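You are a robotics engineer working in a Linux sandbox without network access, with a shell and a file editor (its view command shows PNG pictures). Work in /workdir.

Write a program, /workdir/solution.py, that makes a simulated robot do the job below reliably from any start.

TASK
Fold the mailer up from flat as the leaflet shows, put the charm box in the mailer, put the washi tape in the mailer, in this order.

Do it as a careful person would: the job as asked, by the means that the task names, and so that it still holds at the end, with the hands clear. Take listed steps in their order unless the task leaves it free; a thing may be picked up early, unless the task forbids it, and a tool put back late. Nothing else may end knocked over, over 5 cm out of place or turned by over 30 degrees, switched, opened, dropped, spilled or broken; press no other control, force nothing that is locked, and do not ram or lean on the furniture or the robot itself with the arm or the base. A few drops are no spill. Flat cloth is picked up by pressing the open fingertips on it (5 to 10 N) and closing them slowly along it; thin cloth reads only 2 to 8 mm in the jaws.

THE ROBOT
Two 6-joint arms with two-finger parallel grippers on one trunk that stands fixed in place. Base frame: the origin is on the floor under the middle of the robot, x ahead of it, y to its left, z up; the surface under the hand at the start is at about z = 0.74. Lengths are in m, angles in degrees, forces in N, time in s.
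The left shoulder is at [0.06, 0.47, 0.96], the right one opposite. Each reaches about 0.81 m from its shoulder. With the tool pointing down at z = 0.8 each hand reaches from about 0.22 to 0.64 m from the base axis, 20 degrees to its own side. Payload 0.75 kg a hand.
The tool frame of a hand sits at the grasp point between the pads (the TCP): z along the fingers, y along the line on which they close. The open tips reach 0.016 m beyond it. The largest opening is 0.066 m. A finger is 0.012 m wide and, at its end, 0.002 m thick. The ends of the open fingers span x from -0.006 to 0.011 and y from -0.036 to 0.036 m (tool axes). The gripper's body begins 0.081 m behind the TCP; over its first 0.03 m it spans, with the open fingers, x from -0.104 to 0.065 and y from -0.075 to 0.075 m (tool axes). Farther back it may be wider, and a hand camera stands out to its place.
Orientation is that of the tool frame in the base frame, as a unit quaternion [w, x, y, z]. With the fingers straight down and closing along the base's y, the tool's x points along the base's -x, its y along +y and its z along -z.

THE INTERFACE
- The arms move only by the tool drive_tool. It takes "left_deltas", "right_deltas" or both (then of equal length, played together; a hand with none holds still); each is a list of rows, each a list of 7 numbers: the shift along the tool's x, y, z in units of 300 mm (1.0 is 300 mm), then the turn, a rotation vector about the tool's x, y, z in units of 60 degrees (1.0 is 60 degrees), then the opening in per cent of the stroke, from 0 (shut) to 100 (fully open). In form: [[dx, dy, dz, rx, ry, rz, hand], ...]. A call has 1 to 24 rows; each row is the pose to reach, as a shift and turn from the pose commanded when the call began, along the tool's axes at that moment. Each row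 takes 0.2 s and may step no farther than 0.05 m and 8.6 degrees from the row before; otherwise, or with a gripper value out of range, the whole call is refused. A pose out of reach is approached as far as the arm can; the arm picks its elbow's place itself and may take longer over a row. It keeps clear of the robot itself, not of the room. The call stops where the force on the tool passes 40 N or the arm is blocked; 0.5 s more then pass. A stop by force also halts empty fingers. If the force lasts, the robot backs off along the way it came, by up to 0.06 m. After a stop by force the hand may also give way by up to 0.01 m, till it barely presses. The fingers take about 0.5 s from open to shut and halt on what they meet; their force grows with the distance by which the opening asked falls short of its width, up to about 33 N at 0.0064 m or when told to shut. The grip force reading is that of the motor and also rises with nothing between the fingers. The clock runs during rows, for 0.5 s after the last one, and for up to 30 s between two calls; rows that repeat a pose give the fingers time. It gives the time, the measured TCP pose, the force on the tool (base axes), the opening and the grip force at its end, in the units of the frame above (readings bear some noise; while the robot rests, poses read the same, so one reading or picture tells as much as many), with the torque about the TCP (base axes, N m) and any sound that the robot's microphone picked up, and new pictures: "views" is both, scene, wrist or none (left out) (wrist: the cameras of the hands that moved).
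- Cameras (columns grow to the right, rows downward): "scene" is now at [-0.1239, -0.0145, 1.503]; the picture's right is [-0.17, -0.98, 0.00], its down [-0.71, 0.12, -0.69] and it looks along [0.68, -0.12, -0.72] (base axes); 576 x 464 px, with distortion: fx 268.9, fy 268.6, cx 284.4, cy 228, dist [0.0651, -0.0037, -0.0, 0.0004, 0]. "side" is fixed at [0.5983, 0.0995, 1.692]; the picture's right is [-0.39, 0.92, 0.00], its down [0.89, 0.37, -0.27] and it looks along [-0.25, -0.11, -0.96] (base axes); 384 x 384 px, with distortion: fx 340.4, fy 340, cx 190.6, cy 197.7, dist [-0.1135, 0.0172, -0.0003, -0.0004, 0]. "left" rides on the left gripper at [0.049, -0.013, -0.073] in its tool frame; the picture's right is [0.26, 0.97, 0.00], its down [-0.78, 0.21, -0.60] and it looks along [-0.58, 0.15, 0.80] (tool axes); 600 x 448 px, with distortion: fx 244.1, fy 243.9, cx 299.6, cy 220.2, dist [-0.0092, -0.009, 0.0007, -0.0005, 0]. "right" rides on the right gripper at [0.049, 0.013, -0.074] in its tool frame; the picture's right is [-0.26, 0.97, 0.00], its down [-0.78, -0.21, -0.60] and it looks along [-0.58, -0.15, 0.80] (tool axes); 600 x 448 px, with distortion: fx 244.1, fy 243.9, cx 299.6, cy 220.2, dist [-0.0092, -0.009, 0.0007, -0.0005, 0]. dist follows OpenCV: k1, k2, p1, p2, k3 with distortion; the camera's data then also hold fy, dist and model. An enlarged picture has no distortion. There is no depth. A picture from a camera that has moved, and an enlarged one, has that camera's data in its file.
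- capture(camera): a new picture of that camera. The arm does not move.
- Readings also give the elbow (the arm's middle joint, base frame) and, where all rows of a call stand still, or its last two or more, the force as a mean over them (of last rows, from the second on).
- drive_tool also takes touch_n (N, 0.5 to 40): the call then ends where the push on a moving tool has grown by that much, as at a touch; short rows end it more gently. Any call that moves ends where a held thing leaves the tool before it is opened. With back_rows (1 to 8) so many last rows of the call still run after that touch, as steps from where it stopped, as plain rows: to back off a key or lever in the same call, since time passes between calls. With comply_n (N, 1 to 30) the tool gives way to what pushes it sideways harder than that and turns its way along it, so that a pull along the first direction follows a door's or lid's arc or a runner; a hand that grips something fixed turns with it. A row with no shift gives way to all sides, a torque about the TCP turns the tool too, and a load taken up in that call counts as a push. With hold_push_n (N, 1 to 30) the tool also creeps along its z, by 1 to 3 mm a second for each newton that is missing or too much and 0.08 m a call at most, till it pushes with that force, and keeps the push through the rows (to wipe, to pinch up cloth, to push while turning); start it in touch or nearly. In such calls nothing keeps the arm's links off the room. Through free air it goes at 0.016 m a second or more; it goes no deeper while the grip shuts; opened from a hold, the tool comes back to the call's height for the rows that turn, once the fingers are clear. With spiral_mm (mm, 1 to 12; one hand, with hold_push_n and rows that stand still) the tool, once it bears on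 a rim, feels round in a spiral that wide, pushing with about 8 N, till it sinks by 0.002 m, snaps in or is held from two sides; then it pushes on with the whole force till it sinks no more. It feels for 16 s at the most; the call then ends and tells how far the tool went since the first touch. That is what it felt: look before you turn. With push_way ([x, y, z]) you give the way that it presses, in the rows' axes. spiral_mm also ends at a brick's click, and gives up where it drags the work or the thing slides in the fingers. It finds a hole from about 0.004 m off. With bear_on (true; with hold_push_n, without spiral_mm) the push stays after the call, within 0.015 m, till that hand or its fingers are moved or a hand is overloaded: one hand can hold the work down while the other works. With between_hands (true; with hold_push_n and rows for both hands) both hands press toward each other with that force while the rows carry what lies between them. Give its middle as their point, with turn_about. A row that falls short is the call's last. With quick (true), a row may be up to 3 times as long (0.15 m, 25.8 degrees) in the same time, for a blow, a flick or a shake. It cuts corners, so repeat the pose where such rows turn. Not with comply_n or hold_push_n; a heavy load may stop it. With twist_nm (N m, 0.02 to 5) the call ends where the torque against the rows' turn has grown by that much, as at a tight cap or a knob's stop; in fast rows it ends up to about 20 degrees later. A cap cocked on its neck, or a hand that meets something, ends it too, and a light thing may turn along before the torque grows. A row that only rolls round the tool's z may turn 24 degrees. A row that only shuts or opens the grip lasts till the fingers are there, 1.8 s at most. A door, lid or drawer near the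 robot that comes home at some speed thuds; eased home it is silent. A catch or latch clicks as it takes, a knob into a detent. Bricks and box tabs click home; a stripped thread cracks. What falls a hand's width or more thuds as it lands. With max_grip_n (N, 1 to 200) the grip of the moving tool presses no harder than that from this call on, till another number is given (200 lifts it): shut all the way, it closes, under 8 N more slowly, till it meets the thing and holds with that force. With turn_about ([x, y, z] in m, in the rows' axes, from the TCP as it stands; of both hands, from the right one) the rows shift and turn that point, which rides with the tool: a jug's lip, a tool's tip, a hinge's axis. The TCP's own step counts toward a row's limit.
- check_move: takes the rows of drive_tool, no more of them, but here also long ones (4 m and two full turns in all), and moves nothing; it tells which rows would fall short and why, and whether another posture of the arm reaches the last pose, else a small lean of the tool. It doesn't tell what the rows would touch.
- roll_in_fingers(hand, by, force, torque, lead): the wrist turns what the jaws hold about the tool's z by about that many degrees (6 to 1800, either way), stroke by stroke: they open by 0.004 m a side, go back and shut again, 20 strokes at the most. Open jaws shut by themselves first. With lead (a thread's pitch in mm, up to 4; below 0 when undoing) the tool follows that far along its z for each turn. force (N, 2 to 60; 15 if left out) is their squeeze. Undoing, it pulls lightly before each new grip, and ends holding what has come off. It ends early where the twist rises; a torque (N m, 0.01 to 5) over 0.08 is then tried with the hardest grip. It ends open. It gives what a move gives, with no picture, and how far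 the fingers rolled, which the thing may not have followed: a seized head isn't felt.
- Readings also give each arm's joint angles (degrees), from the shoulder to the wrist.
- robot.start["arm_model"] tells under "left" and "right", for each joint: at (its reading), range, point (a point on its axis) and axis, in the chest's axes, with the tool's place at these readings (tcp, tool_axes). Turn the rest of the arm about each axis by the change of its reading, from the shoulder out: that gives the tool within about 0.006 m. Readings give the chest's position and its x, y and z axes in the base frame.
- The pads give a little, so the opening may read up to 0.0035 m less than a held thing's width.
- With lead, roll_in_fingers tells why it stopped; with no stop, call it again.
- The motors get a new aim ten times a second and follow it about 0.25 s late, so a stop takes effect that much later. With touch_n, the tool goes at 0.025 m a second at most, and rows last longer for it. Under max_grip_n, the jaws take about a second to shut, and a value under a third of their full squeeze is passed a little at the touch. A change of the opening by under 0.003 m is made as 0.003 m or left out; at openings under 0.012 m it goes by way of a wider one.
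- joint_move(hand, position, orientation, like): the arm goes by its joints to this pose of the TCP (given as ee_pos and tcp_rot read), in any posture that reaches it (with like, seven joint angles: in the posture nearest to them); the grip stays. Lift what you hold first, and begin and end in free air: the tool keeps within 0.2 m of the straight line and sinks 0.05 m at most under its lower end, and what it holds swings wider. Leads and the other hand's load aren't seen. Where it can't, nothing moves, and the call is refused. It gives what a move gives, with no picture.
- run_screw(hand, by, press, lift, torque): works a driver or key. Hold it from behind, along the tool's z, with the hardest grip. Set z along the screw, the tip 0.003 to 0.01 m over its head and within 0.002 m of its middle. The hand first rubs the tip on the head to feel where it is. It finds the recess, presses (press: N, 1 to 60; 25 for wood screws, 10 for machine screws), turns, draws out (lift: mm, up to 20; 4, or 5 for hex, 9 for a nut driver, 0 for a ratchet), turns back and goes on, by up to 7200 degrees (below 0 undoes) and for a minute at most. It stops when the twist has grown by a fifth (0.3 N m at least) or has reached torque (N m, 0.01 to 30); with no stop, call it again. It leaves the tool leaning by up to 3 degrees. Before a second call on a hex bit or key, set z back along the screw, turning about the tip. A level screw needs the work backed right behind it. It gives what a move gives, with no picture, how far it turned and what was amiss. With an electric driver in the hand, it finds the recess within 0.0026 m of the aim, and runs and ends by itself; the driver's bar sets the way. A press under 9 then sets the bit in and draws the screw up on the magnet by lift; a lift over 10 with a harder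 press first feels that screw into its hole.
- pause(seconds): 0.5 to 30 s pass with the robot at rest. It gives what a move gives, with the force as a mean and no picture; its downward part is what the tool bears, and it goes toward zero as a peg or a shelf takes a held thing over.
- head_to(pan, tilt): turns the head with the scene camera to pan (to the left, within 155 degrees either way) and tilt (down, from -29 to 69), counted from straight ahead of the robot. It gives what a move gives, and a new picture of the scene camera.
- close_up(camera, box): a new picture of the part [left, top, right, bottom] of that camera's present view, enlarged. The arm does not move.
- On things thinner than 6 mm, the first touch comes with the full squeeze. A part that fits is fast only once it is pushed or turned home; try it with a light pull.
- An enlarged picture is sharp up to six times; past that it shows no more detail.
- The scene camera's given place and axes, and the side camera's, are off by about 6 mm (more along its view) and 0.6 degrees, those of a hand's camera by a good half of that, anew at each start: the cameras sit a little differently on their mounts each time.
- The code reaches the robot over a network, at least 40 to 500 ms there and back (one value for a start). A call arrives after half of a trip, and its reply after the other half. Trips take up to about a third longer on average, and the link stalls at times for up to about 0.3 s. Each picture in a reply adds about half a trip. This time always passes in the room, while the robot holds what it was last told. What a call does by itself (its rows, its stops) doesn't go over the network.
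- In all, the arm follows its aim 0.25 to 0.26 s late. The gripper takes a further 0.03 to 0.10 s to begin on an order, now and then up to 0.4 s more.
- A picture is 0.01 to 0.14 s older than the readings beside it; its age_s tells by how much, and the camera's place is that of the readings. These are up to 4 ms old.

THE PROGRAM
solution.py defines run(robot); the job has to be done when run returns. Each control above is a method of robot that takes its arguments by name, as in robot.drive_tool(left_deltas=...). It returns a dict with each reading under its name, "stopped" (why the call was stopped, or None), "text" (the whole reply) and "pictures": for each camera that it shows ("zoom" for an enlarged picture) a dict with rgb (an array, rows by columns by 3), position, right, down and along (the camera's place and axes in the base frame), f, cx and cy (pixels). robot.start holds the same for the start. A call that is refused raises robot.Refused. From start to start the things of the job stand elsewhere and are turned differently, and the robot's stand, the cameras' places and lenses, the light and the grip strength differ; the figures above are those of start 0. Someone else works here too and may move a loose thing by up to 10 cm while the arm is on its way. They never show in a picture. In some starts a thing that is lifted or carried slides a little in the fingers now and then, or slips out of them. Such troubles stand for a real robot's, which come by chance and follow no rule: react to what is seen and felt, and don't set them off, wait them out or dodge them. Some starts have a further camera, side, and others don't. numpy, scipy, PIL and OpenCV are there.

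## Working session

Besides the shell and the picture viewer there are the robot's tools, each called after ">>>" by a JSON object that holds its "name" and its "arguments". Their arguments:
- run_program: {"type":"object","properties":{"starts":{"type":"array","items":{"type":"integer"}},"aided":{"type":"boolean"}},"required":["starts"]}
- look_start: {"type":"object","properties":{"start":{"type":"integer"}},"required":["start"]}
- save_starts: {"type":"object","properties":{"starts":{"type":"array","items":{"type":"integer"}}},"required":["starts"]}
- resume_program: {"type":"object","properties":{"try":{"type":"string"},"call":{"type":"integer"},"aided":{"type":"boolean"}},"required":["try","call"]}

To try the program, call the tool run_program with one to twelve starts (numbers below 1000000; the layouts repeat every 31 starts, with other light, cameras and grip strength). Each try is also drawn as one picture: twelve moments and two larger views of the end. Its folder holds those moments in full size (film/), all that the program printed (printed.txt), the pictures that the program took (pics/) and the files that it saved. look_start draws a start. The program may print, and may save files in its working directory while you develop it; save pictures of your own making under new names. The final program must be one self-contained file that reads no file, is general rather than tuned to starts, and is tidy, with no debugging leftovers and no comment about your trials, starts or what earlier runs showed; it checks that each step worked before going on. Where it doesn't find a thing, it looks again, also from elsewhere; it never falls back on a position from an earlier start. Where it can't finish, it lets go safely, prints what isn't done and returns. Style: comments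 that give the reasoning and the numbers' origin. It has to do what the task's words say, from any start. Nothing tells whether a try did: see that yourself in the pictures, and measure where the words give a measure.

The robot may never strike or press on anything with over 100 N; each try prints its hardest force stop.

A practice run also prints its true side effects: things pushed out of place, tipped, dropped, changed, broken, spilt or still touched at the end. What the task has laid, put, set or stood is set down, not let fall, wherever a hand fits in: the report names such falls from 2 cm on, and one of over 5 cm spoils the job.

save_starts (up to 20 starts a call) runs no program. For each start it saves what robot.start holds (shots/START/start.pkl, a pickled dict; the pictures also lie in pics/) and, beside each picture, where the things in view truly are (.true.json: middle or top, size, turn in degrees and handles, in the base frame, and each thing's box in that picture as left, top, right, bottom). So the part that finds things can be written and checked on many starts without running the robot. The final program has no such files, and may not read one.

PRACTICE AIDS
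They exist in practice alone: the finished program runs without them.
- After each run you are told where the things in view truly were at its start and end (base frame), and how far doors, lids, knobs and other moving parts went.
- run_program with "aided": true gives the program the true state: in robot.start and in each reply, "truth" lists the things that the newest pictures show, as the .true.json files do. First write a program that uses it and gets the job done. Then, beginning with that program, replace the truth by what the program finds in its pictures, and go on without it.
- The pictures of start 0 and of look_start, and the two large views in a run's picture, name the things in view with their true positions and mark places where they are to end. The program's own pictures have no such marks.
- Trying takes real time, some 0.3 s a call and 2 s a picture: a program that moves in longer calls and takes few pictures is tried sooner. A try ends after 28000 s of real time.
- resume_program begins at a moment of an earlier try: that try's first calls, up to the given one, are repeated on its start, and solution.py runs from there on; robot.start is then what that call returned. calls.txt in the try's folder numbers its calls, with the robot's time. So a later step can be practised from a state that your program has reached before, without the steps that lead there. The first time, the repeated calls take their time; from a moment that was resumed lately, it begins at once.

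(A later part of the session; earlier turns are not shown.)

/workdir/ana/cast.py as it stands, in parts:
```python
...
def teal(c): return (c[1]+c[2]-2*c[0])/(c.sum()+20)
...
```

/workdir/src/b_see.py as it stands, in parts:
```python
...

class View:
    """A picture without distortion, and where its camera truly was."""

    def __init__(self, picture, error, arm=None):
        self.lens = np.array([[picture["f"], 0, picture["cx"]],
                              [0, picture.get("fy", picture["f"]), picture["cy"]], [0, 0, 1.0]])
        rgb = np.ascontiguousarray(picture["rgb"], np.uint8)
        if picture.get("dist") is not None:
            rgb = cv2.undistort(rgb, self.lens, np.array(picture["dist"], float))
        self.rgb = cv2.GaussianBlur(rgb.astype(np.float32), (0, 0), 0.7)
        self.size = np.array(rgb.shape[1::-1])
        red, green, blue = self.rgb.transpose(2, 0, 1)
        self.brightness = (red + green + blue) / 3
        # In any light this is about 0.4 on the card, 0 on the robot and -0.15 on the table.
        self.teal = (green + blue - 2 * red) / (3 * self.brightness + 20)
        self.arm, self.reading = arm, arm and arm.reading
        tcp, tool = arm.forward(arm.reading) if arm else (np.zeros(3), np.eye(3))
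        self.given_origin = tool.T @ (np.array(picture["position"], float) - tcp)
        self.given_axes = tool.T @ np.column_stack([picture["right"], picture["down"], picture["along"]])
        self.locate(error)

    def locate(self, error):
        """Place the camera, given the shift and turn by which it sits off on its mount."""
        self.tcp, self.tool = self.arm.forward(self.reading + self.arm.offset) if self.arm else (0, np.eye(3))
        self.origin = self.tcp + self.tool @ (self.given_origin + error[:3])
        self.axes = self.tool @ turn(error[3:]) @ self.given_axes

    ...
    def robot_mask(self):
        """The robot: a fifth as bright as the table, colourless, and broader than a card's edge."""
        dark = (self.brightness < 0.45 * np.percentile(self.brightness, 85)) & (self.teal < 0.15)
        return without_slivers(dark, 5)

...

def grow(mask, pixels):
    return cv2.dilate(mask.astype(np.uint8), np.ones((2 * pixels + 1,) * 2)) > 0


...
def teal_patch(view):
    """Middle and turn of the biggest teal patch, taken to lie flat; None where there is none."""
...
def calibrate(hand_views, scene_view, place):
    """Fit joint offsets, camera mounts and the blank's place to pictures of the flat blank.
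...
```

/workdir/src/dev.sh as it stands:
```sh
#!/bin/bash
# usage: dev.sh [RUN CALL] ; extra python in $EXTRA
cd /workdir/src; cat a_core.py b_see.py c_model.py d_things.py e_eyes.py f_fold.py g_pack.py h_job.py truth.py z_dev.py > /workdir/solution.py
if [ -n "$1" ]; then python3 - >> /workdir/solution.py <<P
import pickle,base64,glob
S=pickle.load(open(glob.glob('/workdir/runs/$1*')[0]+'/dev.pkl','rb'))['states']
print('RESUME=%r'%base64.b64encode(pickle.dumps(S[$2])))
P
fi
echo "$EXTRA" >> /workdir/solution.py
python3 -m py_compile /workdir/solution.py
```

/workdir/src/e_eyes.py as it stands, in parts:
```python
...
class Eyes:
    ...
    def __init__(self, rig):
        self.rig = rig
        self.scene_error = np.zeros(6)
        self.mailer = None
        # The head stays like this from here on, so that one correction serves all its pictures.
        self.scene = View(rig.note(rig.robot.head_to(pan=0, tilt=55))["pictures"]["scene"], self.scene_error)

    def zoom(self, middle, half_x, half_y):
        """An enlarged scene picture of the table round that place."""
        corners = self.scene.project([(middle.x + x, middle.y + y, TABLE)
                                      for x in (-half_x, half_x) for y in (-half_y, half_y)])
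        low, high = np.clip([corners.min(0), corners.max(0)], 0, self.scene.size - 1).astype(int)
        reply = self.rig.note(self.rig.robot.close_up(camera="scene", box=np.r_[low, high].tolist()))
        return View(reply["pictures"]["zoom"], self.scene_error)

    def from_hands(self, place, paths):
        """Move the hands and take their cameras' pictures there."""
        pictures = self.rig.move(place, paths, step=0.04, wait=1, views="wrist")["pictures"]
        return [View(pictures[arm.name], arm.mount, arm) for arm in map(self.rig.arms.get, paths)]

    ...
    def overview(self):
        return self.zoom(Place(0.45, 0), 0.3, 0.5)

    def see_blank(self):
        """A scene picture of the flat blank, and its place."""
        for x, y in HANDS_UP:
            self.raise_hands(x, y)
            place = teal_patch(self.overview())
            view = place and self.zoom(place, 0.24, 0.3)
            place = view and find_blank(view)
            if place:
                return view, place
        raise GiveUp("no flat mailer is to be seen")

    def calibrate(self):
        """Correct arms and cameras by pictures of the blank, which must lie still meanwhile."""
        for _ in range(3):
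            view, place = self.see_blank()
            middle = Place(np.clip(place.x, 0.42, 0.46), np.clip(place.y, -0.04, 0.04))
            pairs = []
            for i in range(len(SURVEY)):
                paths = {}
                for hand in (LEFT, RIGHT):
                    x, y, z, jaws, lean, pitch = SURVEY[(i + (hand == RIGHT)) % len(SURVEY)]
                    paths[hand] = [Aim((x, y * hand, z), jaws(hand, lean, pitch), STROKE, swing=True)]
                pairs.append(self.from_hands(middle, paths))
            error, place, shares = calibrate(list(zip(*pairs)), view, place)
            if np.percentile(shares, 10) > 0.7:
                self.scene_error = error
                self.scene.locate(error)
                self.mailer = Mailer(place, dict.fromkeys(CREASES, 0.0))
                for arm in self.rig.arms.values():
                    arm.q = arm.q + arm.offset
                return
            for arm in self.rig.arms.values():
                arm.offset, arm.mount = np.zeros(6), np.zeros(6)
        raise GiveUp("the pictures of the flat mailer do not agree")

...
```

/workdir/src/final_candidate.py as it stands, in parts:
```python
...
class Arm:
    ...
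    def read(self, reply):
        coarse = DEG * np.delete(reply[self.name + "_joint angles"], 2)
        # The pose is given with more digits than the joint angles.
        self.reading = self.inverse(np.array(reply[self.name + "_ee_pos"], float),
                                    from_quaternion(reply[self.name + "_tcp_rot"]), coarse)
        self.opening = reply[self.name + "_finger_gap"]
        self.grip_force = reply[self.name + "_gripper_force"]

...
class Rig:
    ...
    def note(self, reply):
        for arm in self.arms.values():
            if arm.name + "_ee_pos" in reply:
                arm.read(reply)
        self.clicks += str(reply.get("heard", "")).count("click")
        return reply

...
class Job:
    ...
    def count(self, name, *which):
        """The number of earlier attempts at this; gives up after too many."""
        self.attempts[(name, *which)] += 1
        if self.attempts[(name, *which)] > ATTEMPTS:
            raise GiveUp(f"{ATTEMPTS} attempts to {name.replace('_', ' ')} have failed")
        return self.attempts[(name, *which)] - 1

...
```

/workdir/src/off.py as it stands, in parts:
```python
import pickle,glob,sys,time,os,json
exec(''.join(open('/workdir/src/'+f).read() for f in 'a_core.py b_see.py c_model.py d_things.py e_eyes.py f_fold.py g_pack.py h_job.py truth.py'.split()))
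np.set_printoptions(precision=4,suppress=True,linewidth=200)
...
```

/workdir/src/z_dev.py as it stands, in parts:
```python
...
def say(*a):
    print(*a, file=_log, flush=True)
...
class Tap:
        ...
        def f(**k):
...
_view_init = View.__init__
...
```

```bash
cd /workdir/src; python3 - <<'E'
import re
def sub(f,a,b):
    s=open(f).read(); assert s.count(a)==1,(f,a,s.count(a)); open(f,'w').write(s.replace(a,b))
sub('b_see.py','''    """A picture without distortion, and where its camera truly was."""

    def __init__(self, picture, error, arm=None):''','''    """A picture without distortion or colour cast, and where its camera truly was."""

    def __init__(self, picture, gains, error, arm=None):''')
sub('b_see.py','''        self.rgb = cv2.GaussianBlur(rgb.astype(np.float32), (0, 0), 0.7)
        self.size = np.array(rgb.shape[1::-1])
        red, green, blue = self.rgb.transpose(2, 0, 1)
        self.brightness = (red + green + blue) / 3
        # In any light this is about 0.4 on the card, 0 on the robot and -0.15 on the table.
        self.teal = (green + blue - 2 * red) / (3 * self.brightness + 20)
''','''        self.raw = cv2.GaussianBlur(rgb.astype(np.float32), (0, 0), 0.7)
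        self.size = np.array(rgb.shape[1::-1])
        self.balance(gains)
''')
sub('b_see.py','''    def locate(self, error):
        """Place the camera,''','''    def balance(self, gains):
        """Take out the colour cast, given the camera's gains for red, green and blue."""
        self.rgb = self.raw * np.float32(gains)
        # Red is the first to be overexposed, and only on pale things. They all have about the table's red to green.
        burnt = self.raw[..., 0] > 248
        self.rgb[burnt, 0] = np.maximum(self.rgb[burnt, 0], 1.12 * self.rgb[burnt, 1])
        red, green, blue = self.rgb.transpose(2, 0, 1)
        self.brightness = (red + green + blue) / 3
        # This is about 0.4 on the card, 0 on the robot and -0.15 on the table.
        self.teal = (green + blue - 2 * red) / (3 * self.brightness + 20)

    def locate(self, error):
        """Place the camera,''')
sub('b_see.py','''def grow(mask, pixels):''','''def white_balance(views):
    """Balance pictures of one camera so that the card has its usual colour. Returns the gains."""
    lit = np.vstack([view.raw[view.brightness > 0.45 * np.percentile(view.brightness, 85)] for view in views]) + 1
    # Whatever the cast, this is higher by 1.4 on the card than on grey, and still lower on the table.
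    hue = np.log(lit[:, 1] * lit[:, 2] / lit[:, 0] ** 2)
    gains = CARD_COLOUR / np.median(lit[hue > np.percentile(hue, 98) - 0.7], axis=0)
    gains /= gains.mean()
    for view in views:
        view.balance(gains)
    return gains


def grow(mask, pixels):''')
sub('b_see.py','''class View:
''','''CARD_COLOUR = np.array([62, 124, 120])      # red, green and blue, in a camera without a cast


class View:
''')
sub('e_eyes.py','''        self.mailer = None
''','''        self.gains = dict.fromkeys(("scene", "left", "right"), np.ones(3))
        self.mailer = None
''')
sub('e_eyes.py','''        self.scene = View(rig.note(rig.robot.head_to(pan=0, tilt=55))["pictures"]["scene"], self.scene_error)
''','''        picture = rig.note(rig.robot.head_to(pan=0, tilt=55))["pictures"]["scene"]
        self.scene = View(picture, self.gains["scene"], self.scene_error)
''')
sub('e_eyes.py','View(reply["pictures"]["zoom"], self.scene_error)','View(reply["pictures"]["zoom"], self.gains["scene"], self.scene_error)')
sub('e_eyes.py','View(pictures[arm.name], arm.mount, arm)','View(pictures[arm.name], self.gains[arm.name], arm.mount, arm)')
sub('e_eyes.py','''            place = teal_patch(self.overview())
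''','''            view = self.overview()
            self.gains["scene"] = white_balance([view])
            place = teal_patch(view)
''')
sub('e_eyes.py','''            error, place, shares = calibrate(list(zip(*pairs)), view, place)
''','''            hand_views = list(zip(*pairs))
            for views in hand_views:
                self.gains[views[0].arm.name] = white_balance(views)
            error, place, shares = calibrate(hand_views, view, place)
''')
E
head -8 b_see.py; tail -4 b_see.py | cat -A | cut -c1-60; head -3 c_model.py | cat -A | cut -c1-40; cat z_dev.py | cut -c1-200; cat off.py
```

```text
# ---------------------------------------------------------------- pictures

CARD_COLOUR = np.array([62, 124, 120])      # red, green and blue, in a camera without a cast


class View:
    """A picture without distortion or colour cast, and where its camera truly was."""
        x = least_squares(residuals, x, args=(scale,), ftol=
    misfit, scene_error, place = misfits(x)$
    return scene_error, place, [np.mean(m < 4) if len(m) els
$
$
$
# --------------------------------------


# ================================================================ development only
import pickle, base64, time, traceback
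RESUME = None
STOP_AFTER = None
_run = run
_log = open('log.txt', 'w')
def say(*a):
    print(*a, file=_log, flush=True)
def mm(v): return '(' + ' '.join(f'{1000 * x:.0f}' for x in v) + ')'
def pstr(p): return f'({1000 * p.x:.1f} {1000 * p.y:.1f} {p.yaw:.1f})'
class Tap:
    def __init__(s, robot):
        s.r = robot; s.start = robot.start; s.Refused = robot.Refused; s.n = 0; s.truth = robot.start.get('truth'); s.job = None
        s.t = 0; s.calls = []
    def __getattr__(s, name):
        def f(**k):
            s.n += 1
            try: r = getattr(s.r, name)(**k)
            except s.Refused as e:
                say(f'  #{s.n} {name} REFUSED {e}'); raise
            s.truth = r.get('truth', s.truth); s.t = r.get('t', s.t)
            if s.job and name == 'drive_tool': r = dict(r); r['aimq'] = {h: (a.q.copy(), a.offset.copy()) for h, a in s.job.rig.arms.items()}
            s.calls.append((s.n, name, k, {a: b for a, b in r.items() if a not in ('pictures', 'text')}))
            if name == 'drive_tool' and s.job:
                line = f'  #{s.n} t={s.t:.0f} {len(k.get("left_deltas") or k.get("right_deltas"))}r'
                place = s.job.eyes.mailer.place if s.job.eyes.mailer else BASE
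                for arm in s.job.rig.arms.values():
                    if arm.name + '_deltas' in k:
                        arm.read(r); tcp, tool = arm.forward(arm.q)
                        err = (arm.fingertip() - (tcp + TIP * tool[:, 2])) @ place.axes
                        line += f' {arm.name[0].upper()}{mm(place.from_base(arm.fingertip()))} e{mm(err)} g{1000 * arm.opening:.1f}/{arm.grip_force:.1f} F{length(r[arm.name + "_force"]):.0f}'
                if s.truth and s.job.eyes.mailer:
                    try:
                        tp = true_place(s.truth); line += ' ' + re.sub(' +', ' ', fstr(true_folds(s.truth))) + ' rim ' + '/'.join(f"{t['now']:.0f}" for t in sorted(s.truth, key=lambda t: -t.get('centr
                    except Exception: pass
                odd = [l for l in r['text'].split('\n') if not re.match(r'(t:|left|right|chest|head pan|truth|stops so far|stopped in)', l)]
                say(line, (r['stopped'] or '')[:75], *odd)
            return r
        return f
def picture_of(view): return view.meta
_view_init = View.__init__
def _init(self, picture, error, arm=None):
    _view_init(self, picture, error, arm)
    self.meta = dict(n=TAP.n, hand=arm and arm.hand, reading=arm and arm.reading, offset=arm and arm.offset.copy(), error=np.array(error))
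View.__init__ = _init
def plain(m): return (astuple(m.place), dict(m.folds))
def state(job):
    return dict(n=TAP.n, arms={h: {k: getattr(a, k) for k in ('offset', 'mount', 'q', 'lag', 'push', 'command', 'gap', 'asked_gap')} for h, a in job.rig.arms.items()},
                scene_error=job.eyes.scene_error, mailer=plain(job.eyes.mailer), stations={k: astuple(p) for k, p in job.stations.items()},
                attempts=dict(job.attempts), clicks=dict(job.folder.clicks))
STATES, FITS = {}, []
_fit = fit_mailer
def fit_mailer(views, guesses, creases=None):
    t0 = time.process_time(); m, wrong = _fit(views, guesses, creases)
    FITS.append(dict(views=[v.meta for v in views], guesses=[plain(g) for g in guesses], creases=creases and list(creases), result=plain(m), wrong=wrong, truth=TAP.truth))
    line = f' {"LOOK" if len(views) > 1 else "conf"} #{TAP.n} {pstr(m.place)} wrong {wrong:.3f} cpu {time.process_time() - t0:.1f}'
    try:
        p = true_place(TAP.truth); line += f' err({1000 * (m.place.x - p.x):.1f} {1000 * (m.place.y - p.y):.1f} {m.place.yaw - p.yaw:.1f})'
        if len(views) > 1: line += f'\n     est  {fstr(m.folds)}\n     true {fstr(true_folds(TAP.truth))}'
    except Exception:
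        if len(views) > 1: line += f'\n     est  {fstr(m.folds)}'
    say(line); return m, wrong
_find = find_thing
def find_thing(view, kind, near=None):
    th = _find(view, kind, near); line = f' find #{TAP.n} {kind.name} ' + (f'{pstr(th.place)} edge={th.on_edge}' if th else 'None')
    FITS.append(dict(views=[view.meta], kind=kind.name, near=near and astuple(near), truth=TAP.truth))
    for t in TAP.truth or []:
        if t['name'] == kind.name: line += f' true {mm(t["centre"])} yaw {t["yaw"]} tilt {t["tilt"]}'
    say(line); return th
_cal = calibrate
def calibrate(*a):
    e, p, sh = _cal(*a); line = f' CAL {pstr(p)} shares min {min(sh):.2f} p10 {np.percentile(sh, 10):.2f}'
    if TAP.truth: line += ' true ' + pstr(true_place(TAP.truth))
    say(line); return e, p, sh
class Enough(Exception): pass
def traced(cls, name):
    f = getattr(cls, name)
    def g(self, *a, **k):
        if TAP.job.eyes.mailer: STATES[TAP.n] = state(TAP.job)
        say(f'{name} {[x for x in a if isinstance(x, (int, Place, Kind, Thing))]} after #{TAP.n} t={TAP.t}')
        if STOP_AFTER and STOP_AFTER(name, a): raise Enough
        try: return f(self, *a, **k)
        except Exception as e:
            say(f' !! {name}: {type(e).__name__} {e}'); raise
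    g.__name__ = name; setattr(cls, name, g)
for _n in ('drag', 'lift_ear', 'crank_wall', 'flatten_ear', 'fold_wall', 'tuck_ear', 'lift_side_wall', 'roll_side_wall', 'lock_side_wall'): traced(Folder, _n)
traced(Carrier, 'carry'); traced(Job, 'withdraw'); traced(Job, 'make_room'); traced(Job, 'pack')
_job_init = Job.__init__
def _jinit(self, robot):
    _job_init(self, robot); TAP.job = self
    if RESUME:
        S = pickle.loads(base64.b64decode(RESUME)); TAP.n += S['n']
        for h, d in S['arms'].items(): self.rig.arms[h].__dict__.update(d)
        self.eyes.scene_error = S['scene_error']; self.eyes.scene.locate(S['scene_error'])
        self.eyes.mailer = Mailer(Place(*S['mailer'][0]), S['mailer'][1]); self.stations = {k: Place(*p) for k, p in S['stations'].items()}
        self.attempts.update({k: min(v, 1) - 1 if k[0] != 'fold_wall' else v for k, v in S['attempts'].items()}); self.folder.clicks.update(S['clicks'])
        self.eyes.calibrate = lambda: None
        self.choose_stations = lambda: None
Job.__init__ = _jinit
def run(robot):
    global TAP
    TAP = Tap(robot)
    try: experiment(Job(TAP)) if 'experiment' in globals() else _run(TAP)
    except Enough: pass
    except Exception:
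        say(traceback.format_exc()); print(traceback.format_exc()[-600:])
    finally:
        say(f'END #{TAP.n} t={TAP.t}')
        pickle.dump(dict(states=STATES, fits=FITS, calls=TAP.calls), open('dev.pkl', 'wb'))
import pickle,glob,sys,time,os,json
exec(''.join(open('/workdir/src/'+f).read() for f in 'a_core.py b_see.py c_model.py d_things.py e_eyes.py f_fold.py g_pack.py h_job.py truth.py'.split()))
np.set_printoptions(precision=4,suppress=True,linewidth=200)
from PIL import Image
_start=pickle.load(open('/workdir/shots/2/start.pkl','rb'))
class Run:
    def __init__(s,name):
        s.dir=glob.glob(f'/workdir/runs/{name}*')[0] if not os.path.isdir(f'/workdir/runs/{name}') else f'/workdir/runs/{name}'
        s.__dict__.update(pickle.load(open(s.dir+'/dev.pkl','rb')))
        pre=sorted({f.split('_')[0] for f in os.listdir(s.dir+'/pics')},key=int)
        ns=[n for n,name,k,r in s.calls if name in('head_to','close_up','capture') or k.get('views','none')!='none']
        s.pic=dict(zip(ns[::-1],pre[::-1]))
    def file(s,n,cam): return f'{s.dir}/pics/{s.pic[n]}_{cam}.png'
    def files(s,*ns): return [f for n in ns if n in s.pic for f in sorted(glob.glob(f'{s.dir}/pics/{s.pic[n]}_*.png'))]
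    def view(s,m):
        f=s.file(m['n'],HAND_NAME[m['hand']] if m['hand'] else 'zoom'); p=json.load(open(f[:-3]+'json')); p['rgb']=np.array(Image.open(f).convert('RGB'))
        arm=None
        if m['hand']: arm=Arm(m['hand'],_start); arm.reading=m['reading']; arm.offset=m['offset']
        return View(p,m['error'],arm)
def unplain(m): return Mailer(Place(*m[0]),dict(m[1]))
```

```bash
cd /workdir/src; python3 - <<'E'
def sub(f,a,b):
    s=open(f).read(); assert s.count(a)==1,(f,a,s.count(a)); open(f,'w').write(s.replace(a,b))
sub('z_dev.py','''def _init(self, picture, error, arm=None):
    _view_init(self, picture, error, arm)
    self.meta = dict(n=TAP.n,''','''_wb = white_balance
def white_balance(views):
    g = _wb(views); say(' WB', np.round(g, 2))
    for v in views: v.meta['gains'] = g
    return g
def _init(self, picture, gains, error, arm=None):
    _view_init(self, picture, gains, error, arm)
    self.meta = dict(gains=gains, n=TAP.n,''')
sub('z_dev.py',"scene_error=job.eyes.scene_error,","scene_error=job.eyes.scene_error, gains=dict(job.eyes.gains),")
sub('z_dev.py',"        self.eyes.scene_error = S['scene_error'];","        self.eyes.gains.update(S.get('gains', {})); self.eyes.scene_error = S['scene_error'];")
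sub('off.py',"View(p,m['error'],arm)","View(p,m.get('gains',np.ones(3)),m['error'],arm)")
s=open('b_see.py').read().rstrip('\n')+'\n\n'; open('b_see.py','w').write(s)
E
cat > ../ana/wb.py <<'E'
exec(open('/workdir/src/off.py').read())
def load(f):
    p=json.load(open(f[:-3]+'json')); p['rgb']=np.array(Image.open(f).convert('RGB')); return View(p,np.ones(3),np.zeros(6))
rows=[]
for d in sorted(glob.glob('/workdir/runs/07[678]_start*')):
    out=[]
    for cam in ('zoom','left','right'):
        fs=sorted(glob.glob(d+f'/pics/*_{cam}.png'))
        fs=fs[:1] if cam=='zoom' else fs[1:13]
        vs=[load(f) for f in fs]; g=white_balance(vs)
        t=np.concatenate([v.teal[~v.robot_mask()] for v in vs])
        out+=[*g,np.median(t[t>0.2]),np.median(t[t<-0.08])]
    rows.append(out)
    if '500001' in d: print(np.round(out,2))
rows=np.array(rows); print(np.round(rows.mean(0),2)); print(np.round(rows.std(0),3)); print(np.round(rows.min(0),2)); print(np.round(rows.max(0),2))
E
python3 ../ana/wb.py; EXTRA= ./dev.sh
```

```text
[ 0.89  1.01  1.1   0.36 -0.15  0.75  1.02  1.23  0.36 -0.13  0.98  0.99  1.03  0.37 -0.15]
[ 0.99  1.01  1.01  0.36 -0.16  0.99  1.01  1.    0.37 -0.15  0.99  1.    1.    0.37 -0.15]
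[0.056 0.011 0.049 0.003 0.009 0.062 0.01  0.06  0.003 0.006 0.036 0.011 0.035 0.003 0.005]
[ 0.84  0.99  0.92  0.36 -0.17  0.75  0.99  0.93  0.36 -0.16  0.94  0.98  0.89  0.36 -0.16]
[ 1.09  1.04  1.12  0.37 -0.14  1.06  1.03  1.23  0.37 -0.13  1.13  1.02  1.05  0.37 -0.14]
```

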